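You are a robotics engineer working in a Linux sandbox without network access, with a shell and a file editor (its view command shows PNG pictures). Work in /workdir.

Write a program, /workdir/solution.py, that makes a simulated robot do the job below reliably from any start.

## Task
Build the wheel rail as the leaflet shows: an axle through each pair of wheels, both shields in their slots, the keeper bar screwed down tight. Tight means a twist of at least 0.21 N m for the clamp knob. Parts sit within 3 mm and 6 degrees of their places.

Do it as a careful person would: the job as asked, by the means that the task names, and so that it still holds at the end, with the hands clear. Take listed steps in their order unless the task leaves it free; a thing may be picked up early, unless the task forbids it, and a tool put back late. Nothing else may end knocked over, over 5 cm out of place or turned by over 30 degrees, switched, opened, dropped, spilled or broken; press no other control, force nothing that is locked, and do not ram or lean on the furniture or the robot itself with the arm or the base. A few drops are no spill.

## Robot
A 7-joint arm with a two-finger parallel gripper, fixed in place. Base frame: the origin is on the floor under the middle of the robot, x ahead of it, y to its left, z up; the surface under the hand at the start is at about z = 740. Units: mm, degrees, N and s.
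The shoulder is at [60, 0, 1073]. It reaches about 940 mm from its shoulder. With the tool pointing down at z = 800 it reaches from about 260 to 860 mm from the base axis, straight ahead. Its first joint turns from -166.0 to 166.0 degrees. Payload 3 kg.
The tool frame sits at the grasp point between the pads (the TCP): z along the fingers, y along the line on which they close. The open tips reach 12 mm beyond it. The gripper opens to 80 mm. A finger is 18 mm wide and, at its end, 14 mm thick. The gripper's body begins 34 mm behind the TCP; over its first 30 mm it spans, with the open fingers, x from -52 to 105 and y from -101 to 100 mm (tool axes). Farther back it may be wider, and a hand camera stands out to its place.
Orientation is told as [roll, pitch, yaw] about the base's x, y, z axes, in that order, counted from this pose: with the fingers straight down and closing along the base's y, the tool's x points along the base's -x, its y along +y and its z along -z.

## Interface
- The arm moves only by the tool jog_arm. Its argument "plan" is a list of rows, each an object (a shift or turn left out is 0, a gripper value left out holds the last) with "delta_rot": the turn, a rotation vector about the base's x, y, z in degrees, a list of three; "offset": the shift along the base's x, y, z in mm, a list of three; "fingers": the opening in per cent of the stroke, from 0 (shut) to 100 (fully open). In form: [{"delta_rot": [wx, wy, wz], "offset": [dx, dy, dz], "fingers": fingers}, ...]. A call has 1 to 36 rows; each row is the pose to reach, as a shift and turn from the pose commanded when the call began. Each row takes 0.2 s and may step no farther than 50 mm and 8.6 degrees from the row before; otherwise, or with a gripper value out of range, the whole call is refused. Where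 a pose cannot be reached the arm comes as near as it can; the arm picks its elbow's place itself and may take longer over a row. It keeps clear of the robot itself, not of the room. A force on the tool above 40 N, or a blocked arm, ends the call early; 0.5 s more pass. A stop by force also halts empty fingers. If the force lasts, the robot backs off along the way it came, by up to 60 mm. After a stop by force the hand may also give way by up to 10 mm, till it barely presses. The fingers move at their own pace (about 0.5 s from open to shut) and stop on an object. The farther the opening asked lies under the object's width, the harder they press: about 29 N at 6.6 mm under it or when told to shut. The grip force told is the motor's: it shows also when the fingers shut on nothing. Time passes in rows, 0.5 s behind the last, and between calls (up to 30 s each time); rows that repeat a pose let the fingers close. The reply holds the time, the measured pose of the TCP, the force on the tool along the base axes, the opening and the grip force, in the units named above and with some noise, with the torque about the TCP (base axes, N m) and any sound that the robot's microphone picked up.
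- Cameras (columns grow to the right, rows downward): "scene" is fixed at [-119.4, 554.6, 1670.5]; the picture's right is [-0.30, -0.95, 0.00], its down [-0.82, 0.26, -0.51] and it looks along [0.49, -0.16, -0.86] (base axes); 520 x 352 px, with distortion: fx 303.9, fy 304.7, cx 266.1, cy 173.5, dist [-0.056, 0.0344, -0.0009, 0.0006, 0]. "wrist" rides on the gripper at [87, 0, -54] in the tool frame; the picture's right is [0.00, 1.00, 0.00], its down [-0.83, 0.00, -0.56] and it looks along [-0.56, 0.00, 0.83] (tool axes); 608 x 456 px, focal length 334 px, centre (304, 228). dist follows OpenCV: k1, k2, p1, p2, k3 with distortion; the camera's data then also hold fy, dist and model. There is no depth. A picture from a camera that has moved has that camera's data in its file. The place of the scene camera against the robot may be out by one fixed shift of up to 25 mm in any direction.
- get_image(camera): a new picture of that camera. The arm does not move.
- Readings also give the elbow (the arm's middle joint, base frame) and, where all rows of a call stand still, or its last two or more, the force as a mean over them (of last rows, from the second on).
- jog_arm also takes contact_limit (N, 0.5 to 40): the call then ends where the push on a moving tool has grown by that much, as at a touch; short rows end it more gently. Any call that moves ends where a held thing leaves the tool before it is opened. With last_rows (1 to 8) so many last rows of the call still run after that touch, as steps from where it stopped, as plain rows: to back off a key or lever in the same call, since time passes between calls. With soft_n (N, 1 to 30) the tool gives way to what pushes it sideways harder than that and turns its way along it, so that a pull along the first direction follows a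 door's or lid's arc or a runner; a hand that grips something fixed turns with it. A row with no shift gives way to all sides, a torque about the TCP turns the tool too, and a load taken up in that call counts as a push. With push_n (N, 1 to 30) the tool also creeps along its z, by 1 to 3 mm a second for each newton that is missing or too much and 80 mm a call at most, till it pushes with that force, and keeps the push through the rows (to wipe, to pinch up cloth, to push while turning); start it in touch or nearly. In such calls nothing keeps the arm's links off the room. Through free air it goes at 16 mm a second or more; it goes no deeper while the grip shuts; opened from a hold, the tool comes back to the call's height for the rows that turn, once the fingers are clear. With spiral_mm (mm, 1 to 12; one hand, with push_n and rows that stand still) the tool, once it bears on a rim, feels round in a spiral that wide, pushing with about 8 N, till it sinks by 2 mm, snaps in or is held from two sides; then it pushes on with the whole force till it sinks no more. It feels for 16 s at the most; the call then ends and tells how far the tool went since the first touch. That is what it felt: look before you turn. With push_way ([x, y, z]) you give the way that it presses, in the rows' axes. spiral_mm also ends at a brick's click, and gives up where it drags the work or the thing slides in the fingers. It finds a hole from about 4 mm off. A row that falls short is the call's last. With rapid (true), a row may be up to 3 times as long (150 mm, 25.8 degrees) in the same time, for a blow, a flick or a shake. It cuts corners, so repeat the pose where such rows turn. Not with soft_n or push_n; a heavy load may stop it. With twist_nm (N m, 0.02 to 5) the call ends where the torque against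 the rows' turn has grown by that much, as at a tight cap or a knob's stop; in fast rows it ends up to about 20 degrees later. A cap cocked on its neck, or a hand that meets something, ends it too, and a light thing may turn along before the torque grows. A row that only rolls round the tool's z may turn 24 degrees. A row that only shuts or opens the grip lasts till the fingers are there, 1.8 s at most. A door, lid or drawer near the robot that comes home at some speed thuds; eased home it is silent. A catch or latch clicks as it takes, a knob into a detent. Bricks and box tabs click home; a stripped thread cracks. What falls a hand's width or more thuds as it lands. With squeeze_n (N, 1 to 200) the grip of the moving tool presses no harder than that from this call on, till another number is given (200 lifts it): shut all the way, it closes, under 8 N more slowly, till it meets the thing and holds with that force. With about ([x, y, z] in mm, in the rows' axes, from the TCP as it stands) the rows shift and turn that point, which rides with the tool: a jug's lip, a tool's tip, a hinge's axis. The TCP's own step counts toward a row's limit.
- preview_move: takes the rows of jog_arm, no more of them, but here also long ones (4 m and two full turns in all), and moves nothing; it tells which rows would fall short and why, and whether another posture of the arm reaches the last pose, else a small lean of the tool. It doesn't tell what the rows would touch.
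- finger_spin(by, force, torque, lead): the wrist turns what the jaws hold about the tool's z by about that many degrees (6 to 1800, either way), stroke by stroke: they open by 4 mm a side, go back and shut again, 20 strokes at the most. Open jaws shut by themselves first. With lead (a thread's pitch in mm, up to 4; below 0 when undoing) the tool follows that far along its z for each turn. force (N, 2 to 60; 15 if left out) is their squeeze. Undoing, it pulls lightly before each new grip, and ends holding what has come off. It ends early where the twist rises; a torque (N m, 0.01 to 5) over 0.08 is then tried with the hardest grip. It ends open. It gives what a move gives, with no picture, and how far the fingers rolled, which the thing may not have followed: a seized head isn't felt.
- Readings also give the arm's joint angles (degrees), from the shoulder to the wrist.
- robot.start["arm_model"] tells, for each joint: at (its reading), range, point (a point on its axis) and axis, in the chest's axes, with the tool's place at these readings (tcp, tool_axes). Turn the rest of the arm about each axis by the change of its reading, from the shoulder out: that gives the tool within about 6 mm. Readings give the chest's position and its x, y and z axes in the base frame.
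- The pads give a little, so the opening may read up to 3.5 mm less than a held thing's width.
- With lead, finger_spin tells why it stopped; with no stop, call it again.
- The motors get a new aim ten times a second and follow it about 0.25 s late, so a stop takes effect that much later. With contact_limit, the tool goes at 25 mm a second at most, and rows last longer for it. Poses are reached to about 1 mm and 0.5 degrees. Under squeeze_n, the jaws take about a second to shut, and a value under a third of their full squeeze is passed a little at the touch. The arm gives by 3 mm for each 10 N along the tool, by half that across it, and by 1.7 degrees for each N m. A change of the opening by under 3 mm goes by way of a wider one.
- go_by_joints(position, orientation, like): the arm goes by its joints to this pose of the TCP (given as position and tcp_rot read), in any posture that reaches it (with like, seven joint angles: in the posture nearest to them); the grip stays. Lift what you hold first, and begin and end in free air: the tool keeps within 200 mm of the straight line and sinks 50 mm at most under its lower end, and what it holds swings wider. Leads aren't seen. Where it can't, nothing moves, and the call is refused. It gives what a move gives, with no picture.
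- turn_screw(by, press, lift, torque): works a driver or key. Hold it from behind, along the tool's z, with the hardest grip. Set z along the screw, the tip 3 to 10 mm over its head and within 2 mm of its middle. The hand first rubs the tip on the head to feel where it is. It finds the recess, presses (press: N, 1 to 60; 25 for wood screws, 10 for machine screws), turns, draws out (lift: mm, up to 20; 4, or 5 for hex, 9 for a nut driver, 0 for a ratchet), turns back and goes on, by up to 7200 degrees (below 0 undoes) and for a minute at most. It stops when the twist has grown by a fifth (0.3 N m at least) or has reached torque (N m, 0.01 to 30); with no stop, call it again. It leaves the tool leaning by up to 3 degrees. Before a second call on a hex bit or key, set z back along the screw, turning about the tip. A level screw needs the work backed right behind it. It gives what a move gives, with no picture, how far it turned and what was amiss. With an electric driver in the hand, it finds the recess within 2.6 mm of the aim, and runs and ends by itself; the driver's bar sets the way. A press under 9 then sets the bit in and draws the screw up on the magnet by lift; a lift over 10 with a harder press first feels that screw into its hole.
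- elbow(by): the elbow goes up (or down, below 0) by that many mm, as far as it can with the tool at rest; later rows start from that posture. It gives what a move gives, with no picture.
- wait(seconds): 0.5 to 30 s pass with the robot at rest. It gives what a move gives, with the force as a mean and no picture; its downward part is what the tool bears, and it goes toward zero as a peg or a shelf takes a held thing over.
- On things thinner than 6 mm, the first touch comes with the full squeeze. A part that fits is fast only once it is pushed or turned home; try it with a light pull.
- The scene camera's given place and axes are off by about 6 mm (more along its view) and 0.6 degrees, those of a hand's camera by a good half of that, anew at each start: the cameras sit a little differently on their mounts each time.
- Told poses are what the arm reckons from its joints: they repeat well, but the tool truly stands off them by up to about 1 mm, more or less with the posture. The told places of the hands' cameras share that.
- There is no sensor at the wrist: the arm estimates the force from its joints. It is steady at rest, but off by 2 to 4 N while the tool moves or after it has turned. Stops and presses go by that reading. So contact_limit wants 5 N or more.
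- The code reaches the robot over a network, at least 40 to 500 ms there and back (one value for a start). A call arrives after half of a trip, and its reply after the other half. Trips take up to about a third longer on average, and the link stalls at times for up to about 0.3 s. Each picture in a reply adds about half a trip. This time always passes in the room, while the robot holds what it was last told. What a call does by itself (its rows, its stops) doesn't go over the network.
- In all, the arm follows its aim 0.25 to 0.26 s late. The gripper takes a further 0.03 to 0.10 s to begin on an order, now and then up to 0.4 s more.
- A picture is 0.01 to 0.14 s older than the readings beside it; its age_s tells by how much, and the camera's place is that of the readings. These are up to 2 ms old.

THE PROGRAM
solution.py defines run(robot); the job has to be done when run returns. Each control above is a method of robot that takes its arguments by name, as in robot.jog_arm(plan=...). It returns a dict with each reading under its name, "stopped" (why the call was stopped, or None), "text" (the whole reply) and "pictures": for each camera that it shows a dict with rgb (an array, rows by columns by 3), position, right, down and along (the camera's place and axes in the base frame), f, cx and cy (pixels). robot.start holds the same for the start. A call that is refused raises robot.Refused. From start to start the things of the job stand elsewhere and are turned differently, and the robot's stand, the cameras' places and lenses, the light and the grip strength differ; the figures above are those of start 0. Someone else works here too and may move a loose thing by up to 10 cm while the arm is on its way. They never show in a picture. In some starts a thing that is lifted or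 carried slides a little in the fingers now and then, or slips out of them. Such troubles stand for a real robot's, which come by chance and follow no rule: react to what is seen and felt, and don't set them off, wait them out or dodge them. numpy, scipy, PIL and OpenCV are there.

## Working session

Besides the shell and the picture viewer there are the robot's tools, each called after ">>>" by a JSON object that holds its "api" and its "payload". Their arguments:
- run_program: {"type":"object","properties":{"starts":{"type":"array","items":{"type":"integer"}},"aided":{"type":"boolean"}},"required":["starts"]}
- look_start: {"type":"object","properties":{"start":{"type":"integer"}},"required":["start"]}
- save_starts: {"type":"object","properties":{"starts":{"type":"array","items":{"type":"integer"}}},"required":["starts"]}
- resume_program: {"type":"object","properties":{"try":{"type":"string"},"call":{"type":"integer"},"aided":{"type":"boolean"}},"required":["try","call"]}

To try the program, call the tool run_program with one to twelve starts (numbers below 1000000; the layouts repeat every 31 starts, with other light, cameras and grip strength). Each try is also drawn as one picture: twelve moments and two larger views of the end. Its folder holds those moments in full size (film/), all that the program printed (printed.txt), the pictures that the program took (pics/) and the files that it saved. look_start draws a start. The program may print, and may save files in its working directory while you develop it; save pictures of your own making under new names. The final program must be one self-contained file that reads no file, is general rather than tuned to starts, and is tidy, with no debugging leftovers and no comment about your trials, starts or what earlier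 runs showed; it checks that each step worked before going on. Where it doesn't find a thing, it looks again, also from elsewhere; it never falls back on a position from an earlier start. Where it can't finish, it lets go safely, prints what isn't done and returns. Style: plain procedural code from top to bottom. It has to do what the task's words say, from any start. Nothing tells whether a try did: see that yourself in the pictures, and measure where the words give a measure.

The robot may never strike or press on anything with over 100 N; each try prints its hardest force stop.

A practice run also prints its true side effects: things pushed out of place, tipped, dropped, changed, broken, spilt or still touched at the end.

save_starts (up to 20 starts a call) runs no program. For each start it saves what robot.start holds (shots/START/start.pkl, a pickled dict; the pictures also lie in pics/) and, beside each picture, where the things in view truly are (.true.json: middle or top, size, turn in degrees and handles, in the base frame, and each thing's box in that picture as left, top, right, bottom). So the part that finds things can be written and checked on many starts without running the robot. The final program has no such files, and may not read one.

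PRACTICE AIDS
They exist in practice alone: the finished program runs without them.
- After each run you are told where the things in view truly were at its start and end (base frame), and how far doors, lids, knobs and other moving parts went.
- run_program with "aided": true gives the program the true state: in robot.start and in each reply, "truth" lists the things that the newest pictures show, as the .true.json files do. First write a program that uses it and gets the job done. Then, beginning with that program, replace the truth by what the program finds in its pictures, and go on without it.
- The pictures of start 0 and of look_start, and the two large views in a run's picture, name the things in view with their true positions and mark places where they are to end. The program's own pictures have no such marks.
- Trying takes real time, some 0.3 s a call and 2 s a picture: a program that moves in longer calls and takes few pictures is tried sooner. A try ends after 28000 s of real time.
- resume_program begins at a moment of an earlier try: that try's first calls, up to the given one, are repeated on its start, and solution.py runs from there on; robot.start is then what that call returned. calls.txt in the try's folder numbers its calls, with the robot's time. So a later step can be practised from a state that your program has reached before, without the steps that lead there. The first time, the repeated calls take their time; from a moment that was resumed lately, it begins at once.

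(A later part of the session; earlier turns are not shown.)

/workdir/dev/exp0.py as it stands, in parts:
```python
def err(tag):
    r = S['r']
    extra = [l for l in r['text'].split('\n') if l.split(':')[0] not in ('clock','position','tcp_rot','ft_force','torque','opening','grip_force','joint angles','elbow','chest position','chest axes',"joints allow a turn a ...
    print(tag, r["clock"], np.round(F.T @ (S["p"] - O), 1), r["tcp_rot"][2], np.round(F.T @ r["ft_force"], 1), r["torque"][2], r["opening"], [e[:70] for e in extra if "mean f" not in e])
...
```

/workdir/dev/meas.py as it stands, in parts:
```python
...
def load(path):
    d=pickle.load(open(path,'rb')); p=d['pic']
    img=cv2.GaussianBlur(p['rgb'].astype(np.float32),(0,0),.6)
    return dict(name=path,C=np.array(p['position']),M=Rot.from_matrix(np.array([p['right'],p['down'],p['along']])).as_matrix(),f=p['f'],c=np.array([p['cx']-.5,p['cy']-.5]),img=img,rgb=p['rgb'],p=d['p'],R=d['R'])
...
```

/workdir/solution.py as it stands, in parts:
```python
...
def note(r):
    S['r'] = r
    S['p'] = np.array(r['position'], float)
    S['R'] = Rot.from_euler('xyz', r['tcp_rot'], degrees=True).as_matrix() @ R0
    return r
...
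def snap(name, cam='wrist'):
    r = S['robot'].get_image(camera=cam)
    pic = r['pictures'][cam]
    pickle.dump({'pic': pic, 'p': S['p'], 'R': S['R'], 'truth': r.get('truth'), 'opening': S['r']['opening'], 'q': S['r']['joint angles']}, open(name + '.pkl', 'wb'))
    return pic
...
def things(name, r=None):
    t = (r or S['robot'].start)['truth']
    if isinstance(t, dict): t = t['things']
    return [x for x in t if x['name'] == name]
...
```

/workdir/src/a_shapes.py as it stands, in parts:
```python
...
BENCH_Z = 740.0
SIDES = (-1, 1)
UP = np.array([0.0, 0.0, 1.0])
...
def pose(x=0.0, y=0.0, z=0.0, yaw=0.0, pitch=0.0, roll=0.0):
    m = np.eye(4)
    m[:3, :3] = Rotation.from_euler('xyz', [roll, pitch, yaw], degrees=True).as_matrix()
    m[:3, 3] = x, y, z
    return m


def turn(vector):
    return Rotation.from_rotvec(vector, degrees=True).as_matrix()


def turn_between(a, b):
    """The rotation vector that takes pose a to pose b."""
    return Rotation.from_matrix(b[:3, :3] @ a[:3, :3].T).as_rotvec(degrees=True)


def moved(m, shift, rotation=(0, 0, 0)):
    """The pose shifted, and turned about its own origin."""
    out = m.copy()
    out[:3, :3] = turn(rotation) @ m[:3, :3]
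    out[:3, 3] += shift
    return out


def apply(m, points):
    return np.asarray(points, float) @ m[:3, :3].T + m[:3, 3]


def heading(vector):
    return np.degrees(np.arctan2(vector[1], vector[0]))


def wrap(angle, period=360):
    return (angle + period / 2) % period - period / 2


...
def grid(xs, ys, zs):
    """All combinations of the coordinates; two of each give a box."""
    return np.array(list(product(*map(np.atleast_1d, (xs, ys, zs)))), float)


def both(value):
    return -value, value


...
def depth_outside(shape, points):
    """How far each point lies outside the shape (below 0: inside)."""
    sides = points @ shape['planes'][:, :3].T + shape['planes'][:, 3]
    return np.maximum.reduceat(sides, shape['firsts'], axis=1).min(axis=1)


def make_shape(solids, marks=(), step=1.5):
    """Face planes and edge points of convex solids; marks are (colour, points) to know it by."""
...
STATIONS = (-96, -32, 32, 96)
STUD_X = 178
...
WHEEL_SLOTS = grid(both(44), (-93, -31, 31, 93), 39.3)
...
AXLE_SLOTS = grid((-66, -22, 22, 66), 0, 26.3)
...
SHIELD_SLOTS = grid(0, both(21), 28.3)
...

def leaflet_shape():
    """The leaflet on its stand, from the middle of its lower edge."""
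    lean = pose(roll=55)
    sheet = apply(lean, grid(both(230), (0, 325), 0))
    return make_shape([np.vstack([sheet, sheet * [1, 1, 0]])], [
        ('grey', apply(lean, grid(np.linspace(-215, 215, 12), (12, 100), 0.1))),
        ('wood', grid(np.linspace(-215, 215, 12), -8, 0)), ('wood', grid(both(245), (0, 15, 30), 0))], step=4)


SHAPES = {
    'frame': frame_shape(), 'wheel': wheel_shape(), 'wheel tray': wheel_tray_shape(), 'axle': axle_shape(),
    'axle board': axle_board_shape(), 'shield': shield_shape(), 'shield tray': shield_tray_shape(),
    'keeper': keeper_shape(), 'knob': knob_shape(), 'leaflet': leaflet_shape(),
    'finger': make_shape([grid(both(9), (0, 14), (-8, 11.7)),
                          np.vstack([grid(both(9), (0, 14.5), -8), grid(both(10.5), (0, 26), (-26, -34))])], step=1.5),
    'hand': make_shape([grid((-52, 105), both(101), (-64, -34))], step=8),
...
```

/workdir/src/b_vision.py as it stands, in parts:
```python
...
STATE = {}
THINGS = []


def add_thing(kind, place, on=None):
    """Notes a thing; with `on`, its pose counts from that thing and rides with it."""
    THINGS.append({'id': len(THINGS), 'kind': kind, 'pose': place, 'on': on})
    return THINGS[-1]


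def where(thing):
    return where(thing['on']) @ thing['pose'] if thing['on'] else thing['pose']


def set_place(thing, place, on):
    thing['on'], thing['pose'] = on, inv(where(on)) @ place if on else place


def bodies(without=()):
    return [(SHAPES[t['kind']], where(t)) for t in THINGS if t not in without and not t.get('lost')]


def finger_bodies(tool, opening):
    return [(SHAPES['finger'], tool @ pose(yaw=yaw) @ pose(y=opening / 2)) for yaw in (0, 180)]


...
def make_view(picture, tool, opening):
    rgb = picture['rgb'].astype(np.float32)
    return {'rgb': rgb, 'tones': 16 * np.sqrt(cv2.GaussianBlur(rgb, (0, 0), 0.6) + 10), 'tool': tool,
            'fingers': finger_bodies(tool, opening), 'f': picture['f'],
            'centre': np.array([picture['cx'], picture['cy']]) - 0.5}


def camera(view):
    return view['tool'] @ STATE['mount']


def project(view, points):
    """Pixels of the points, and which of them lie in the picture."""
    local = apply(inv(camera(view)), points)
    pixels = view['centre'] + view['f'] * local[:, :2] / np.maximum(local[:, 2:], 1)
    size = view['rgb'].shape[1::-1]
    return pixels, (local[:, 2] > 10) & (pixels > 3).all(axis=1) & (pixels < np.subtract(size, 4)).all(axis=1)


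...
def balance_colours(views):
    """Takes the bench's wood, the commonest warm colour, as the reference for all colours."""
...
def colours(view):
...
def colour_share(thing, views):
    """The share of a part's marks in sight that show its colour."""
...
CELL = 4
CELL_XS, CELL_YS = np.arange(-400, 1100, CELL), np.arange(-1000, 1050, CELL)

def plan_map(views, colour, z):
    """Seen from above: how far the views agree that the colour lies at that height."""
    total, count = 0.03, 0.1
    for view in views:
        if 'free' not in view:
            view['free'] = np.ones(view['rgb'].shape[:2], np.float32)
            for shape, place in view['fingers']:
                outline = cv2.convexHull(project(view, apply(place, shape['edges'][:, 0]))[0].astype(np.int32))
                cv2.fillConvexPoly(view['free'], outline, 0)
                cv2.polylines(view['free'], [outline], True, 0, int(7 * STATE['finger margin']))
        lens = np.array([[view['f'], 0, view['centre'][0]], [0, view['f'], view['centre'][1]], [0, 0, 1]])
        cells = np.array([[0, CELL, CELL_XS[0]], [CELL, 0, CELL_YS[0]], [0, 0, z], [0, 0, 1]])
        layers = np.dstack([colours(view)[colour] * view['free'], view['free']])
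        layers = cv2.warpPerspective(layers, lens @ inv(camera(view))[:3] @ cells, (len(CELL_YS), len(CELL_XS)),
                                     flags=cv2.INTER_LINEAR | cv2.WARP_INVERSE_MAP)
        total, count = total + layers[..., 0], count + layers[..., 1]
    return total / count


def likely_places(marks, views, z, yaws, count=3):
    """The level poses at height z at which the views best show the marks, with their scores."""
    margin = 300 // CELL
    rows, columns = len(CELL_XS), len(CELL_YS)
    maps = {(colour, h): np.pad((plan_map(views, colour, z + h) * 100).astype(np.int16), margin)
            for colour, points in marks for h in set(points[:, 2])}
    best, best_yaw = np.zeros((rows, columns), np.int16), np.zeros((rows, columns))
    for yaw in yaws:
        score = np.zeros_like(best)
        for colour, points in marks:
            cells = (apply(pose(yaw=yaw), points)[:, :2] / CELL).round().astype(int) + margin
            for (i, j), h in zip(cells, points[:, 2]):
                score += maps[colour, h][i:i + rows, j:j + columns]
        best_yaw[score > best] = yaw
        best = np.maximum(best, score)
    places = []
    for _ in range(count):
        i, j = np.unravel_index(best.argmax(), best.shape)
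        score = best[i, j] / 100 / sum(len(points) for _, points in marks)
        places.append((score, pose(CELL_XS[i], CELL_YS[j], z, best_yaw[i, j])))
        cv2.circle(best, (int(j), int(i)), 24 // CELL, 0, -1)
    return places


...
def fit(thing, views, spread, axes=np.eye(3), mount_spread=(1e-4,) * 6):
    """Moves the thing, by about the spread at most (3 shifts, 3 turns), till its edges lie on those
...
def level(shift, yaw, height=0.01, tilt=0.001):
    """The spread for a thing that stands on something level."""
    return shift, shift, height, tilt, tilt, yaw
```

View /workdir/view/a.png

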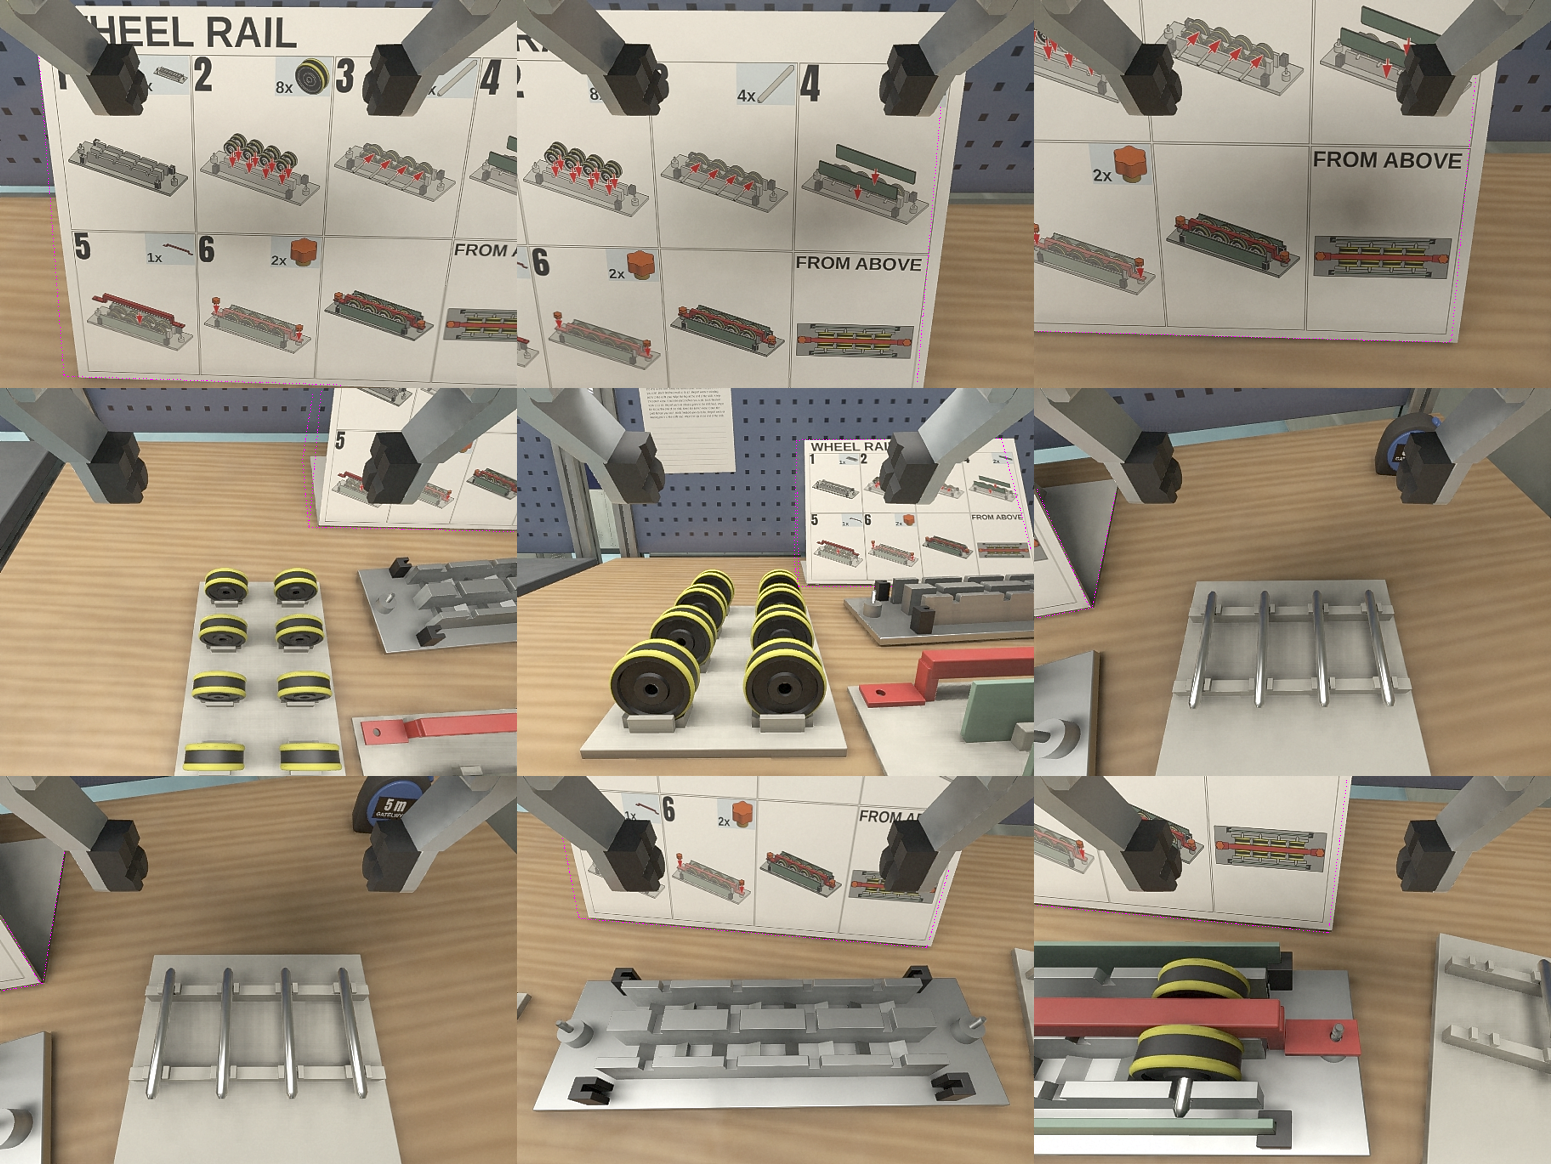

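```bash
cd /workdir && cat > dev/t.py <<'E'
import json,numpy as np
for s in range(31):
    T={}
    for c in ('scene','wrist'):
        for t in json.load(open(f'shots/{s}/pics/000_{c}.true.json'))['things']: T[t['name'],tuple(t['centre'])]=t
    def L(n): return [t for t in T.values() if t['name']==n]
    def r(t): return int(np.hypot(t['centre'][0]-60,t['centre'][1]))
    def rel(t): return int((t['yaw']+90-np.degrees(np.arctan2(t['centre'][1],t['centre'][0]-60))+90)%180-90)
    A,W=L('steel axle'),L('rail wheel')
    print(s,'ax',sorted(map(r,A)),rel(max(A,key=r)) if A else '','wh',sorted(map(r,W)),rel(max(W,key=r)),'fr',[r(t) for t in L('wheel rail frame')],'kn',[r(t) for t in L('clamp knob')])
E
python dev/t.py
```

```text
0 ax [589, 606, 627, 650] 32 wh [563, 600, 639, 640, 670, 683, 707, 746] -48 fr [633] kn []
1 ax [701, 715, 731, 749] 26 wh [514, 563, 569, 614, 625, 666, 682, 720] -28 fr [619] kn []
2 ax [748, 758, 771, 786] 21 wh [506, 557, 561, 606, 616, 658, 673, 712] -29 fr [623] kn []
3 ax [542, 557, 576, 597] 30 wh [677, 695, 718, 744, 762, 778, 799, 823] -64 fr [569] kn []
4 ax [671, 691, 713, 736] 33 wh [642, 693, 694, 742, 749, 793, 804, 846] -30 fr [688] kn []
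5 ax [623, 644, 668, 693] 36 wh [505, 555, 559, 605, 614, 656, 671, 709] -29 fr [674] kn []
6 ax [601, 625, 652, 679] 40 wh [567, 593, 627, 651, 688, 710, 749, 769] -16 fr [625] kn []
7 ax [704, 704, 707, 712] -8 wh [617, 661, 681, 709, 723, 758, 767, 813] -40 fr [598] kn []
8 ax [637, 651, 667, 685] 26 wh [607, 648, 680, 692, 715, 737, 755, 798] -44 fr [638] kn []
9 ax [727, 745, 764, 785] 29 wh [528, 565, 586, 620, 645, 676, 704, 734] -22 fr [632] kn []
10 ax [699, 724, 752, 781] 42 wh [522, 545, 583, 603, 645, 663, 706, 723] -14 fr [557] kn []
11 ax [606, 615, 627, 641] 21 wh [582, 634, 636, 683, 691, 735, 747, 787] -30 fr [657] kn []
12 ax [687, 707, 728, 751] 33 wh [580, 595, 642, 655, 703, 716, 765, 776] -10 fr [699] kn []
13 ax [762, 788, 815, 843] 42 wh [573, 614, 630, 668, 688, 723, 748, 779] -23 fr [674] kn []
14 ax [695, 713, 732, 753] 30 wh [524, 574, 584, 625, 629, 676, 678, 726] -35 fr [620] kn []
15 ax [729, 748, 770, 794] 34 wh [635, 680, 699, 728, 741, 777, 785, 831] -40 fr [730] kn []
16 ax [506, 520, 537, 556] 28 wh [601, 641, 673, 684, 709, 729, 748, 790] -45 fr [634] kn []
17 ax [768, 769, 773, 778] -9 wh [574, 605, 633, 693, 719, 753, 777] -18 fr [639] kn [584]
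18 ax [637, 650, 667, 685] 26 wh [629, 656, 688, 710, 724, 735, 763, 796] -56 fr [670] kn []
19 ax [672, 689, 709, 730] 31 wh [666, 703, 724, 758, 784, 815, 843, 872] -21 fr [611] kn []
20 ax [727, 737, 751, 766] 21 wh [668, 708, 725, 762, 783, 818, 841, 873] -24 fr [650] kn []
21 ax [569, 583, 600, 620] 28 wh [648, 676, 710, 727, 748, 754, 783, 818] -55 fr [642] kn []
22 ax [631, 665, 699, 735] 55 wh [582, 603, 644, 663, 705, 723, 767, 782] -13 fr [572] kn []
23 ax [651, 662, 677, 694] 24 wh [643, 675, 713, 719, 750, 753, 783, 820] -52 fr [671] kn []
24 ax [513, 535, 560, 586] 38 wh [694, 715, 739, 769, 779, 798, 819, 846] -62 fr [662] kn []
25 ax [637, 670, 704, 739] 53 wh [635, 685, 692, 736, 738, 787, 790, 837] -34 fr [648] kn []
26 ax [626, 647, 669, 694] 35 wh [628, 649, 675, 705, 713, 732, 755, 782] -61 fr [571] kn []
27 ax [542, 557, 576, 597] 30 wh [615, 667, 669, 716, 723, 767, 780, 820] -30 fr [596] kn []
28 ax [563, 575, 589, 607] 24 wh [591, 640, 648, 693, 694, 743, 746, 793] -34 fr [531] kn []
29 ax [654, 674, 695, 719] 34 wh [573, 606, 644, 651, 681, 684, 713, 751] -50 fr [674] kn []
30 ax [690, 716, 742, 770] 41 wh [569, 608, 643, 650, 677, 695, 715, 757] -46 fr [628] kn []
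```

```bash
cd /workdir && python - <<'E'
s=open('src/a_shapes.py').read()
a=s.index('def leaflet_shape');b=s.index('SHAPES = {')
s=s[:a]+'''def leaflet_shape():
    """The leaflet on its stand, from the middle of its lower edge."""
    along = np.linspace(-208, 208, 12)
    return make_shape([np.vstack([grid(both(216), 0, (0, 4)), grid(both(216), 180, (0, 272))])], [
        ('grey', grid(along, 8, 16)), ('grey', grid(along, 56, 88)),
        ('wood', grid(along, -8, 0)), ('wood', grid(both(226), (0, 10, 20), 0))], step=4)


'''+s[b:]
s=s.replace("(-26, -34))])], step=1.5)","(-26, -34))])], step=3)")
open('src/a_shapes.py','w').write(s)
s=open('src/b_vision.py').read()
a=s.index('def plan_map');b=s.index("    best, best_yaw = ")
s=s[:a]+'''def uncovered(view, covers):
    """1 in the pixels that neither the fingers nor the covers take up, else 0."""
    free = np.ones(view['rgb'].shape[:2], np.float32)
    for shape, place in view['fingers'] + covers:
        points = apply(place, shape['edges'][:, 0])
        pixels, inside = project(view, points[apply(inv(camera(view)), points)[:, 2] > 10])
        if inside.any():
            outline = cv2.convexHull(pixels.astype(np.int32))
            cv2.fillConvexPoly(free, outline, 0)
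            cv2.polylines(free, [outline], True, 0, 7)
    return free


def plan_map(views, frees, colour, z):
    """Seen from above: how far the views agree that the colour lies at that height."""
    total, count = 0.03, 0.1
    cells = np.array([[0, CELL, CELL_XS[0]], [CELL, 0, CELL_YS[0]], [0, 0, z], [0, 0, 1]])
    for view, free in zip(views, frees):
        lens = np.array([[view['f'], 0, view['centre'][0]], [0, view['f'], view['centre'][1]], [0, 0, 1]])
        layers = cv2.warpPerspective(np.dstack([colours(view)[colour] * free, free]),
                                     lens @ inv(camera(view))[:3] @ cells, (len(CELL_YS), len(CELL_XS)),
                                     flags=cv2.INTER_LINEAR | cv2.WARP_INVERSE_MAP)
        total, count = total + layers[..., 0], count + layers[..., 1]
    return total / count


def likely_places(marks, views, covers, z, yaws, count=3):
    """The level poses at height z at which the views best show the marks, with their scores."""
    margin = 300 // CELL
    rows, columns = len(CELL_XS), len(CELL_YS)
    frees = [uncovered(view, covers) for view in views]
    maps = {(colour, h): np.pad((plan_map(views, frees, colour, z + h) * 100).astype(np.int16), margin)
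            for colour, points in marks for h in set(points[:, 2])}
'''+s[b:]
s=s.replace("""    THINGS.append({'id': len(THINGS), 'kind': kind, 'pose': place, 'on': on})""","""    THINGS.append({'id': len(THINGS), 'kind': kind, 'pose': place, 'on': on, 'lost': False})""")
s=s.replace("""def bodies(without=()):
    return [(SHAPES[t['kind']], where(t)) for t in THINGS if t not in without and not t.get('lost')]
""","""def things(*kinds):
    return [thing for thing in THINGS if thing['kind'] in kinds]


def the(kind):
    return things(kind)[0]


def bodies(among=THINGS, without=()):
    return [(SHAPES[t['kind']], where(t)) for t in among if t not in without and not t['lost']]
""")
s=s.replace("THINGS = []\n","THINGS = []\nTOOL = {'id': -1, 'kind': 'tool', 'pose': np.eye(4), 'on': None}\n")
open('src/b_vision.py','w').write(s)
E
cat > src/c_motion.py <<'E'

# ---------------------------------------------------------------- where the hand can be

DOWN = np.diag([-1.0, 1.0, -1.0, 1.0])
SHOULDER = np.array([60.0, 0.0, 1073.0])
WRIST_RANGE = (-105, 195)
CARRY_Z = 882


class Trouble(Exception):
    """A step did not go as it should."""


def tool_pose(radius, bearing, z, roll, lean_x, lean_y):
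    """The tool's pose from its place, roll and lean, counted round the shoulder."""
    upright = pose(radius, 0, z, roll) @ DOWN
    return pose(*SHOULDER[:2], yaw=bearing) @ moved(upright, 0, (lean_x, lean_y, 0))


def tool_numbers(tool):
    """The reverse of tool_pose."""
    bearing = heading(tool[:3, 3] - SHOULDER)
    local = inv(pose(*SHOULDER[:2], yaw=bearing)) @ tool @ DOWN
    axis = np.cross(UP, local[:3, 2])
    lean = axis / (norm(axis) + 1e-12) * np.degrees(np.arctan2(norm(axis), local[2, 2]))
    middle = np.mean(WRIST_RANGE)
    roll = middle + wrap(heading(turn(-lean) @ local[:3, 0]) - middle)
    return np.array([local[0, 3], bearing, local[2, 3], roll, lean[0], lean[1]])


def distance_out(place):
    return norm((place[:3, 3] - SHOULDER)[:2])


def within_reach(tool):
    last_joint = tool[:3, 3] - 207 * tool[:3, 2] - SHOULDER
    along = last_joint @ tool[:3, 2]
    stretch = np.hypot(along, norm(last_joint - along * tool[:3, 2]) - 88)
    return stretch < 710 and norm(last_joint[:2]) > 230 and WRIST_RANGE[0] < tool_numbers(tool)[3] < WRIST_RANGE[1]


def held():
    return [thing for thing in THINGS if thing['on'] is TOOL]


def too_near(body, other, margin):
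    for (shape, place), (other_shape, other_place) in ((body, other), (other, body)):
        points = apply(inv(other_place) @ place, shape['edges'][:, 0])
        points = points[((points > other_shape['low'] - margin) & (points < other_shape['high'] + margin)).all(axis=1)]
        if len(points) and depth_outside(other_shape, points).min() < margin:
            return True
    return False


def bounds(body):
    shape, place = body
    corners = apply(place, grid(*zip(shape['low'], shape['high'])))
    return corners.min(axis=0), corners.max(axis=0)


def all_clear(movers, without, margin):
    """Whether the bodies keep the margin from all known things but those left out."""
    boxes = [bounds(mover) for mover in movers]
    for body in bodies(without=without):
        low, high = bounds(body)
        for mover, (mover_low, mover_high) in zip(movers, boxes):
            if (mover_low < high + margin).all() and (low < mover_high + margin).all():
                if too_near(mover, body, margin):
                    return False
    return True


def hand_fits(tool, opening, without=(), margin=0.3):
    hand = finger_bodies(tool, opening) + [(SHAPES['hand'], tool)]
    lowest = min(apply(place, shape['edges'][:, 0])[:, 2].min() for shape, place in hand)
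    return within_reach(tool) and lowest > STATE['bench'] and all_clear(hand, held() + list(without), margin)


# ---------------------------------------------------------------- moving

def note(reply):
    roll, pitch, yaw = reply['tcp_rot']
    TOOL['pose'] = pose(*reply['position'], yaw, pitch, roll) @ DOWN
    STATE['reply'], STATE['opening'] = reply, reply['opening']


def follow(path, openings=None, **options):
    """Runs through the poses, one a row. Returns False where a touch that was asked for ends it."""
    openings = openings or [None] * len(path)
    for first in range(0, len(path), 36):
        rows = []
        for goal, opening in zip(path[first:first + 36], openings[first:]):
            rows.append({'offset': (goal - STATE['aim'])[:3, 3].tolist(),
                         'delta_rot': turn_between(STATE['aim'], goal).tolist()})
            if opening is not None:
                rows[-1]['fingers'] = min(100.0, opening / 0.8)
        note(STATE['robot'].jog_arm(plan=rows, **options))
        stopped, reached = STATE['reply']['stopped'], TOOL['pose']
        miss, miss_turn = (reached - goal)[:3, 3], turn_between(goal, reached)
        trace(len(rows), options, miss, miss_turn)  #DEV
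        astray = norm(miss) > 6 or norm(miss_turn) > 4
        STATE['aim'] = reached if stopped or astray else moved(goal, 0.3 * miss, 0.3 * miss_turn)
        for part in held():
            if abs(STATE['opening'] - part['width']) > part['width slack']:
                raise Trouble(f"the {part['kind']} has slipped in the fingers")
        if stopped and 'contact_limit' in options:
            return False
        if stopped or astray:
            raise Trouble(f"a move fell short ({stopped or 'out of reach'})")
    return True


def line(start, goal, step):
    shift, rotation = (goal - start)[:3, 3], turn_between(start, goal)
    count = int(max(norm(shift) / step, norm(rotation) / 7.5)) + 1
    return [moved(start, shift * k / count, rotation * k / count) for k in range(1, count + 1)]


def move(goal, step=30):
    follow(line(STATE['aim'], goal, step) + [goal])


def feel(goal, force=7):
    """Goes slowly to the goal. Returns False where the tool meets something first."""
    return follow(line(STATE['aim'], goal, 4), contact_limit=force)


def set_fingers(opening, **options):
    follow([STATE['aim']] * 2, [opening] * 2, **options)


def raised(tool, z=CARRY_Z):
    return moved(tool, UP * max(0, z - tool[2, 3]))


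def travel(goal, opening=None):
    """Goes up, round the shoulder and down to the goal, drawing in to pass what stands in the way."""
    start, end = raised(STATE['aim']), raised(goal)
    a, b = tool_numbers(start), tool_numbers(end)
    for drawn_in in (0, 60, 130, 220):
        count = 1
        while True:
            way = [tool_pose(*(a + (b - a) * t - [drawn_in * np.sin(np.pi * t), 0, 0, 0, 0, 0]))
                   for t in np.linspace(0, 1, count + 1)]
            longest = max(max(norm((q - p)[:3, 3]) / 45, norm(turn_between(p, q)) / 8) for p, q in zip(way, way[1:]))
            if longest < 1 and count >= max(abs(b - a)[3] / 16, drawn_in / 20):
                break
            count = int(count * max(longest, 1)) + 1
        if all(hand_fits(step, 80, margin=10) for step in way[2:-2]):
            break
    path = line(STATE['aim'], start, 30) + way[1:] + line(end, goal, 30) + [goal]
    rising = len(line(STATE['aim'], start, 30))
    follow(path, [None] * rising + [opening] * (len(path) - rising))


def snap():
    picture = STATE['robot'].get_image(camera='wrist')['pictures']['wrist']
    tool = TOOL['pose'].copy()
    tool[:3, :3] = camera_axes(picture) @ STATE['told mount'][:3, :3].T
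    keep(tool)  #DEV
    return make_view(picture, tool, STATE['opening'])


def camera_axes(picture):
    return Rotation.from_matrix(np.array([picture['right'], picture['down'], picture['along']]).T).as_matrix()


def look_down_on(thing, height=255):
    """A picture from straight above, with the thing's length across it."""
    place = where(thing)
    bearing = heading(place[:3, 3] - SHOULDER)
    across = wrap(heading(place[:3, 0]) + 90 - bearing, 180) if thing['kind'] in ('frame', 'shield', 'keeper') else 0
    for pitch, back in ((26, 0), (15, 50), (0, 120), (-15, 200)):
        eye = pose(*place[:2, 3], STATE['bench'] + height, bearing) @ pose(x=-back, yaw=across, pitch=pitch) @ DOWN
        tool = eye @ pose(*-STATE['mount'][:3, 3])
        if hand_fits(tool, 80, margin=8):
            travel(tool, 80)
            return snap()
    raise Trouble(f"the {thing['kind']} is out of reach")

E
cat > src/d_find.py <<'E'

# ---------------------------------------------------------------- finding everything

SURVEYS = (((450, 0), (630, -42), (630, -14), (630, 14), (630, 42)),
           ((660, 60), (660, 28), (560, 0), (660, -28), (660, -60), (450, -40), (450, 40)))
YAW_SPANS = {'frame': 180, 'wheel tray': 180, 'axle board': 360, 'shield tray': 360, 'leaflet': 180,
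             'keeper': 180, 'knob': 1}
RACKS = {'wheel': ('wheel tray', [pose(*slot) for slot in WHEEL_SLOTS]),
         'axle': ('axle board', [pose(*slot, yaw=90) for slot in AXLE_SLOTS]),
         'shield': ('shield tray', [pose(*slot) for slot in SHIELD_SLOTS])}


def begin(robot):
    THINGS.clear()
    note(robot.start)
    wrist, scene = (robot.start['pictures'][name] for name in ('wrist', 'scene'))
    eye = pose(*wrist['position'])
    eye[:3, :3] = camera_axes(wrist)
    mount = inv(TOOL['pose']) @ eye
    spot = np.add(scene['position'], np.multiply(scene['along'], (BENCH_Z - scene['position'][2]) / scene['along'][2]))
    STATE.update({'robot': robot, 'aim': TOOL['pose'], 'told mount': mount, 'mount': mount, 'finger margin': 5,
                  'bench': BENCH_Z, 'bearing': heading(spot - SHOULDER)})


def survey(stops):
    views = []
    for radius, bearing in stops:
        travel(tool_pose(radius, STATE['bearing'] + bearing, 1100, 0, 0, 20), 80)
        views.append(snap())
    return views


def locate(thing, views):
    """Looks for a lost thing in the views and notes where it stands."""
    kind = thing['kind']
    alike = ('frame', 'wheel tray', 'axle board', 'shield tray') if kind == 'leaflet' else ('leaflet', kind)
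    yaws = STATE['bearing'] - 180 + np.arange(0, YAW_SPANS[kind], 3)
    for score, place in likely_places(SHAPES[kind]['marks'], views, bodies(things(*alike)), STATE['bench'], yaws):
        if score > 0.55:
            set_place(thing, place, None)
            thing['lost'] = False
            share = fit(thing, views, level(8, 30 if kind == 'knob' else 4))
            log('locate', kind, score, share, where(thing))  #DEV
            if share > 0.25:
                return
    thing['lost'] = True


def find_lost(views=()):
    """Finds all lost things, looking from more places where the first views don't show them."""
    views = list(views)
    for stops in SURVEYS[bool(views):] + ((),):
        for thing in THINGS:
            if thing['lost'] and views:
                locate(thing, views)
        if not any(thing['lost'] for thing in THINGS):
            break
        views += survey(stops)
    return views


def calibrate(views):
    """Measures the frame from several sides, and with it how the camera sits on the hand."""
    frame = the('frame')
    views = [look_down_on(frame, 275)]
    fit(frame, views, level(8, 2))
    for x, y, z, yaw, pitch in ((-70, -20, 135, 25, 0), (90, -30, 120, 90, -15), (60, 0, 135, 180, 0)):
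        tool = where(frame) @ pose(x, y, z, yaw, pitch) @ DOWN
        if hand_fits(tool, 80, margin=5):
            travel(tool)
            views.append(snap())
    for scale in (1, 0.6, 0.3):
        share = fit(frame, views, level(4 * scale, scale, 4 * scale, 0.1),
                    mount_spread=np.array([6, 6, 6, 0.8, 0.8, 0.8]) * scale)
        log('calibrate', share, where(frame), inv(STATE['told mount']) @ STATE['mount'])  #DEV
    if share < 0.6:
        raise Trouble('the frame does not show where it was seen')
    STATE['finger margin'], STATE['bench'] = 1, where(frame)[2, 3]


def find_everything():
    views = survey(SURVEYS[0])
    balance_colours(views)
    for kind in ('frame', 'wheel tray', 'axle board', 'shield tray', 'leaflet', 'keeper', 'knob', 'knob'):
        add_thing(kind, pose())['lost'] = True
    views = find_lost(views)
    calibrate(views)
    for kind, (rack, slots) in RACKS.items():
        for slot in slots:
            add_thing(kind, slot, the(rack))
    for thing in things('wheel tray', 'axle board', 'shield tray', 'leaflet'):
        share = fit(thing, views, level(8, 2))
        log(thing['kind'], share, where(thing))  #DEV
    for thing in things('keeper', 'knob'):
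        share = fit(thing, views, level(8, 30 if thing['kind'] == 'knob' else 2, 9))
        log(thing['kind'], share, where(thing))  #DEV


def measure_frame(view):
    """Measures the frame anew, as it is loose."""
    frame = the('frame')
    before = where(frame)
    share = fit(frame, [view], level(5, 2))
    log('frame', share, inv(before) @ where(frame))  #DEV
    if share < 0.5:
        frame['lost'] = True
        raise Trouble('the frame is not where it was')

E
cat > src/e_work.py <<'E'

# ---------------------------------------------------------------- taking and setting down

LEANS = (0, 10, -10, 18, -18, 25, -25, 32, -32)
# For each part: the width between the fingers, the tool's pose on it, and whether it can be built in
# with that grip. A part that can only be had with another grip is first set down within easy reach.
GRIPS = {
    'wheel': [(20, pose(z=22), True)] + [(55.5, pose(yaw=90, pitch=lean) @ pose(z=3), False) for lean in LEANS],
    'axle': [(7.3, pose(pitch=lean), lean == 0) for lean in LEANS],
    'shield': [(3.5, pose(z=21), True)],
    'keeper': [(16, pose(z=34), True)],
    'knob': [(25, pose(z=17, pitch=lean) @ pose(z=5), True) for lean in LEANS],
}


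def same_poses(kind, place):
    """The poses in which the part looks just the same."""
    spins = (0, 8, -8, 15, -15) if kind == 'wheel' else (0,)
    return [[place @ pose(yaw=yaw, pitch=spin) for yaw in range(0, 360, 60 if kind == 'knob' else 180)]
            for spin in spins]


def plan_grip(part):
    """The first grip that the arm reaches and the hand has room for."""
    for width, on_part, final in GRIPS[part['kind']]:
        for places in same_poses(part['kind'], where(part)):
            places.sort(key=lambda place: abs(tool_numbers(place @ on_part @ DOWN)[3] - 50))
            for place, room in product(places, (14, 7)):
                tool = place @ on_part @ DOWN
                if all(hand_fits(step, width + room, [part]) for step in [tool] + line(tool, raised(tool), 40)):
                    return {'tool': tool, 'place': place, 'width': width, 'opening': width + room, 'final': final}
    raise Trouble(f"the hand cannot get at the {part['kind']}")


def measure_part(part, views, spread):
    before = where(part)  #DEV
    share = fit(part, views, spread, where(part)[:3, :3])
    colour = colour_share(part, views[-1:]) if SHAPES[part['kind']]['marks'] else 1
    log('part', part['kind'], share, colour, inv(before) @ where(part))  #DEV
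    if share < 0.4 or colour < 0.5:
        part['lost'] = True
        raise Trouble(f"the {part['kind']} is not where it should be")


def take(part):
    """Measures the part and grips it. Returns whether the grip will do to build it in."""
    kind, views = part['kind'], []
    spread = {'knob': (5, 5, 8, 2, 2, 30), 'keeper': (4, 4, 6, 1, 1.5, 1.5)}.get(kind, level(4, 2, 0.3))
    if kind in ('shield', 'keeper', 'knob'):
        views.append(look_down_on(part))
        measure_part(part, views, level(8, spread[5], 6 * (kind == 'keeper') + 0.01))
    grip = plan_grip(part)
    travel(raised(grip['tool']), 80 if kind == 'axle' else grip['opening'])
    measure_part(part, views + [snap()], spread)
    grip = plan_grip(part)
    above = moved(grip['tool'], UP * (42 if grip['width'] > 50 else 22))
    if norm(turn_between(STATE['aim'], above)) > 7:
        travel(raised(above))
    path = line(STATE['aim'], above, 30) + [above]
    follow(path, [grip['opening']] * len(path))
    if not feel(grip['tool'], 9) and TOOL['pose'][2, 3] > grip['tool'][2, 3] + 2:
        raise Trouble(f'the fingers met something on the way to the {kind}')
    off = apply(inv(TOOL['pose']), grip['tool'][:3, 3])
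    set_fingers(0)
    log('gripped', kind, STATE['opening'], off, tool_numbers(grip['tool']))  #DEV
    if abs(STATE['opening'] - grip['width']) > 2:
        set_fingers(grip['opening'])
        raise Trouble(f'the fingers did not get the {kind}')
    part.update({'on': TOOL, 'pose': pose(off[0], 0, off[2]) @ inv(grip['tool']) @ grip['place'],
                 'width': STATE['opening'], 'width slack': 2})
    move(moved(STATE['aim'], UP * 20), 10)
    return grip['final']


def holding(part, place):
    """The tool's pose with which the held part is at that place."""
    return place @ inv(part['pose'])


def best_way_round(part, place, roll=50):
    """Of the equal poses at a place, the one that suits the wrist best; None if the hand fits at none."""
    places = [p for p in same_poses(part['kind'], place)[0]
              if hand_fits(moved(holding(part, p), UP * 3), part['width'] + 5)]
    return min(places, key=lambda p: abs(tool_numbers(holding(part, p))[3] - roll), default=None)


def measure_held(part, view):
    """Measures how the part sits in the fingers."""
    spread = {'wheel': (6, 0.5, 6, 0.3, 0.001, 0.3), 'axle': (5, 0.5, 0.5, 0.001, 2, 0.3),
              'knob': (4, 0.5, 4, 0.3, 6, 0.5)}.get(part['kind'], (0.01, 0.5, 4, 0.1, 2, 0.2))
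    before = part['pose']  #DEV
    share = fit(part, [view], spread, TOOL['pose'][:3, :3])
    log('held', part['kind'], share, (part['pose'] - before)[:3, 3], turn_between(before, part['pose']))  #DEV
    if share < 0.35:
        raise Trouble(f"the {part['kind']} sits askew in the fingers")


def let_go(part, on, room=5):
    set_place(part, where(part), on)
    set_fingers(part['width'] + room)


def height_over(goal):
    return (TOOL['pose'] - goal)[2, 3]


def lower_into(goal, entry, slack, stir=0.0):
    """Lowers the held part to the tool's goal, through an opening that it enters `entry` above that.
    Where it stops short, it circles under a light push, ever wider. Returns whether it got there."""
    move(moved(goal, UP * (entry + 3)))
    log('entry', inv(goal) @ TOOL['pose'])  #DEV
    for radius in (stir, 1.2, 2, 3):
        if radius:
            top = min(height_over(goal), entry + 0.5)
            steps = np.linspace(0, 1, 19)
            follow([moved(goal, radius * min(1, 2 * t) * turn(UP * 1080 * t)[:, 0] + UP * (top - 0.5 - 2.5 * t))
                    for t in steps], contact_limit=12)
        feel(moved(goal, -UP))
        log('lowered', radius, height_over(goal))  #DEV
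        if height_over(goal) < slack:
            return True
    return False


def set_down(part):
    """Puts the held part into the nearest free slot of its rack."""
    rack_kind, slots = RACKS[part['kind']]
    rack = the(rack_kind)
    others = [where(other)[:3, 3] for other in things(part['kind']) if other is not part and not other['lost']]
    for slot in sorted((where(rack) @ slot for slot in slots), key=distance_out):
        place = best_way_round(part, slot, tool_numbers(TOOL['pose'])[3])
        if place is not None and all(norm(other - slot[:3, 3]) > 30 for other in others):
            slot = inv(where(rack)) @ place
            travel(raised(holding(part, place)))
            view = snap()
            before = where(rack)  #DEV
            share = fit(rack, [view], level(3, 1))
            log('rack', share, inv(before) @ where(rack))  #DEV
            lower_into(holding(part, where(rack) @ slot), {'wheel': 9, 'axle': 5, 'shield': 16}[part['kind']], 2)
            let_go(part, rack, 10)
            part['pose'] = slot
            return
    raise Trouble(f"there is no place to set the {part['kind']} down")


# ---------------------------------------------------------------- the steps

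def bring_over(part, seat, roll=90):
    """Carries the part over its seat, measures it and the frame, and returns the tool's goal."""
    frame = the('frame')
    place = best_way_round(part, where(frame) @ seat, roll)
    if place is None:
        raise Trouble(f"the hand has no room to put the {part['kind']} in")
    seat = inv(where(frame)) @ place
    travel(raised(holding(part, place)))
    view = snap()
    measure_held(part, view)
    measure_frame(view)
    return holding(part, where(frame) @ seat)


def check_seated(part, seat, view, spread, limit=2.2):
    measure_frame(view)
    part['pose'] = seat
    measure_part(part, [view], spread)
    ends = grid(both(SHAPES[part['kind']]['high'][0]), 0, 0)
    if norm(apply(part['pose'], ends) - apply(seat, ends), axis=1).max() > limit:
        raise Trouble(f"the {part['kind']} is not in its seat")


def put_wheel(wheel, seat):
    if not lower_into(bring_over(wheel, seat), 34, 2.5):
        raise Trouble('the wheel does not go into its cradle')
    let_go(wheel, the('frame'))
    move(raised(STATE['aim']))
    check_seated(wheel, seat, snap(), level(3, 2, 3))


def plan_axle(axle, seat):
    """Where the axle starts, in the frame's axes: from either side, its tail lifted if need be."""
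    frame = where(the('frame'))
    for lift, side in product((0, 3, 5), SIDES):
        start = seat @ pose(x=34 * side, pitch=-lift * side) @ pose(x=46 * side)
        place = best_way_round(axle, frame @ start, 0)
        if place is not None and all_clear([(SHAPES['axle'], place)], things('frame', 'wheel', 'axle'), 1):
            return inv(frame) @ place, side, lift
    raise Trouble('there is no room beside the frame to push the axle in')


def put_axle(axle, seat):
    frame = the('frame')
    start, side, lift = plan_axle(axle, seat)
    goal = bring_over(axle, start, 0)
    home = where(frame) @ seat
    inward, aside = -side * home[:3, 0], home[:3, 1]
    upright = moved(goal, 0, aside * lift * side)

    def at(distance):
        """The level tool with its grip so far short of the frame's middle."""
        return moved(upright, home[:3, 3] - inward * distance - apply(upright, axle_offset * [0, 1, 1]))

    def tool_distance():
        return (home - TOOL['pose'])[:3, 3] @ inward

    axle_offset = axle['pose'][:3, 3]
    move(moved(goal, UP * 13))
    feel(goal)
    for right, up in ((0, 0), (0, -1), (1, 0), (-1, 0), (0, 1), (0, -2)):
        nudge = aside * right + UP * up
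        if lift:
            feel(moved(goal, inward * 12 + nudge), 12)
        feel(moved(at(50), nudge), 12)
        log('axle in', right, up, tool_distance())  #DEV
        if tool_distance() < 53:
            break
        move(moved(goal, nudge), 5)
    else:
        raise Trouble('the axle does not go into the first wheel')
    let_go(axle, frame, 8)
    tail = (home - where(axle))[:3, 3] @ inward + 46
    move(at(tail - 14))
    set_fingers(0)
    for right, up in ((0, 0), (0, 1), (1, 0), (-1, 0), (0, -1), (0, 2)):
        feel(moved(at(50), aside * right + UP * up), 12)
        log('axle on', right, up, tool_distance())  #DEV
        if tool_distance() < 53:
            break
        move(at(tool_distance() + 4), 5)
    set_fingers(axle['width'] + 8)
    move(at(tool_distance() + 28))
    set_fingers(0)
    feel(moved(at(54.8), UP * 2), 15)
    log('axle home', tool_distance())  #DEV
    move(moved(STATE['aim'], -inward * 4))
    travel(raised(at(20)), 80)
    check_seated(axle, seat, snap(), (6, 0.5, 0.3, 0.001, 0.1, 0.3))


def put_shield(shield, seat):
    if not lower_into(moved(bring_over(shield, seat), UP * 7), 21.4, 3, stir=1.2):
        raise Trouble('the shield does not go into its slots')
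    let_go(shield, the('frame'))
    check_seated(shield, seat, look_down_on(the('frame'), 275), (2, 2, 4, 0.5, 1, 0.5))


def put_keeper(keeper, seat):
    if not lower_into(bring_over(keeper, seat), 15.8, 3, stir=1.2):
        raise Trouble('the keeper does not go over the studs')
    let_go(keeper, the('frame'), 3.5)
    check_seated(keeper, seat, look_down_on(the('frame'), 275), (2, 2, 4, 0.5, 1, 0.5))


def put_knob(knob, seat):
    if not lower_into(bring_over(knob, seat @ pose(z=6.1, yaw=30), 120), 5.2, 2.5):
        raise Trouble('the knob does not go onto its stud')
    screw_down(knob, seat)


def screw_down(knob, seat):
    start = STATE['aim']
    follow([moved(start, 0, -UP * a) for a in np.arange(7.5, 61, 7.5)])
    let_go(knob, the('frame'), 8)


STEPS = ([('wheel', pose(x, y, 43.3), put_wheel) for x in STATIONS for y in (19.8, -19.8)]
         + [('axle', pose(x, 0, 44.4, yaw=90), put_axle) for x in STATIONS]
         + [('shield', pose(0, y, 35), put_shield) for y in (50.55, -50.55)]
         + [('keeper', pose(z=28.7), put_keeper)]
         + [('knob', pose(x, 0, 33.2), put_knob) for x in both(STUD_X)])


def do_step(kind, seat, put):
    for attempt in range(3):
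        try:
            find_lost()
            part = min((t for t in things(kind) if not t.get('done') and not t['lost']), key=lambda t: distance_out(where(t)))
            while not take(part):
                set_down(part)
            put(part, seat)
            part['done'] = True
            return
        except Trouble as trouble:
            log('TROUBLE', trouble, STATE['reply']['text'][:200])
            snap()  #DEV
            if held() or any(t['lost'] for t in things('wheel', 'axle', 'shield')):
                for t in held(): t['on'] = None
                move(raised(STATE['aim'], 950)); snap(); STATE['robot'].get_image(camera='scene')
                raise
            move(raised(STATE['aim']))
    raise Trouble('gave up')


def run(robot):
    begin(robot)
    try:
        find_everything()
        for kind, seat, put in STEPS:
            log('==== STEP', kind, seat)  #DEV
            do_step(kind, seat, put)
        travel(raised(STATE['aim'], 950))
        print('DONE')
    except Trouble as trouble:
        print('FAILED', trouble)
E
cat > src/z_dev.py <<'E'

import pickle as _pk, time as _tm
_N = [0]
def _f(a):
    if isinstance(a, np.ndarray):
        if a.shape == (4, 4): a = np.r_[a[:3, 3], Rotation.from_matrix(a[:3, :3]).as_euler('xyz', degrees=True)]
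        return '[' + ' '.join('%.2f' % x if abs(x) < 10 else '%.1f' % x for x in a) + ']'
    return '%.2f' % a if isinstance(a, (float, np.floating)) else str(a)
def log(*a):
    s = '%.0f ' % STATE['reply']['clock'] + ' '.join(map(_f, a))
    open('log.txt', 'a').write(s + '\n')
    if a[0] == 'TROUBLE': print(s[:150].replace('\n', ' '))
def trace(n, options, miss, miss_turn):
    r = STATE['reply']
    extra = [l for l in r['text'].split('\n') if l.split(':')[0] not in ('clock','position','tcp_rot','ft_force','torque','opening','grip_force','joint angles','elbow','chest position','chest axes',"joints allow a turn about the tool's z of") and 'mean f' not in l]
    log('    .', n, options or '', TOOL['pose'][:3, 3], miss, miss_turn, r['ft_force'], r['torque'][2], r['opening'], r['grip_force'], [int(q) for q in r['joint angles']], extra or '')
def keep(tool):
    _N[0] += 1
    log('  pic', _N[0])
    _pk.dump({'tool': tool, 'opening': STATE['opening'], 'state': {k: v for k, v in STATE.items() if k not in ('robot', 'reply', 'views')}, 'things': THINGS, 'TOOL': TOOL}, open('v%03d.pkl' % _N[0], 'wb'))
E
cat > dev/build.py <<'E'
import glob,sys,re
final='final' in sys.argv
s=''.join(open(f).read() for f in sorted(glob.glob('/workdir/src/*.py')) if not(final and 'z_dev' in f))
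if final: s=''.join(l for l in s.splitlines(True) if '#DEV' not in l)
for a in sys.argv[1:]:
    if a.endswith('.py'): s+=open(a).read()
open('/workdir/solution.py','w').write(s);compile(s,'s','exec');print(len(s.splitlines()))
E
python dev/build.py
```

```text
1125
```

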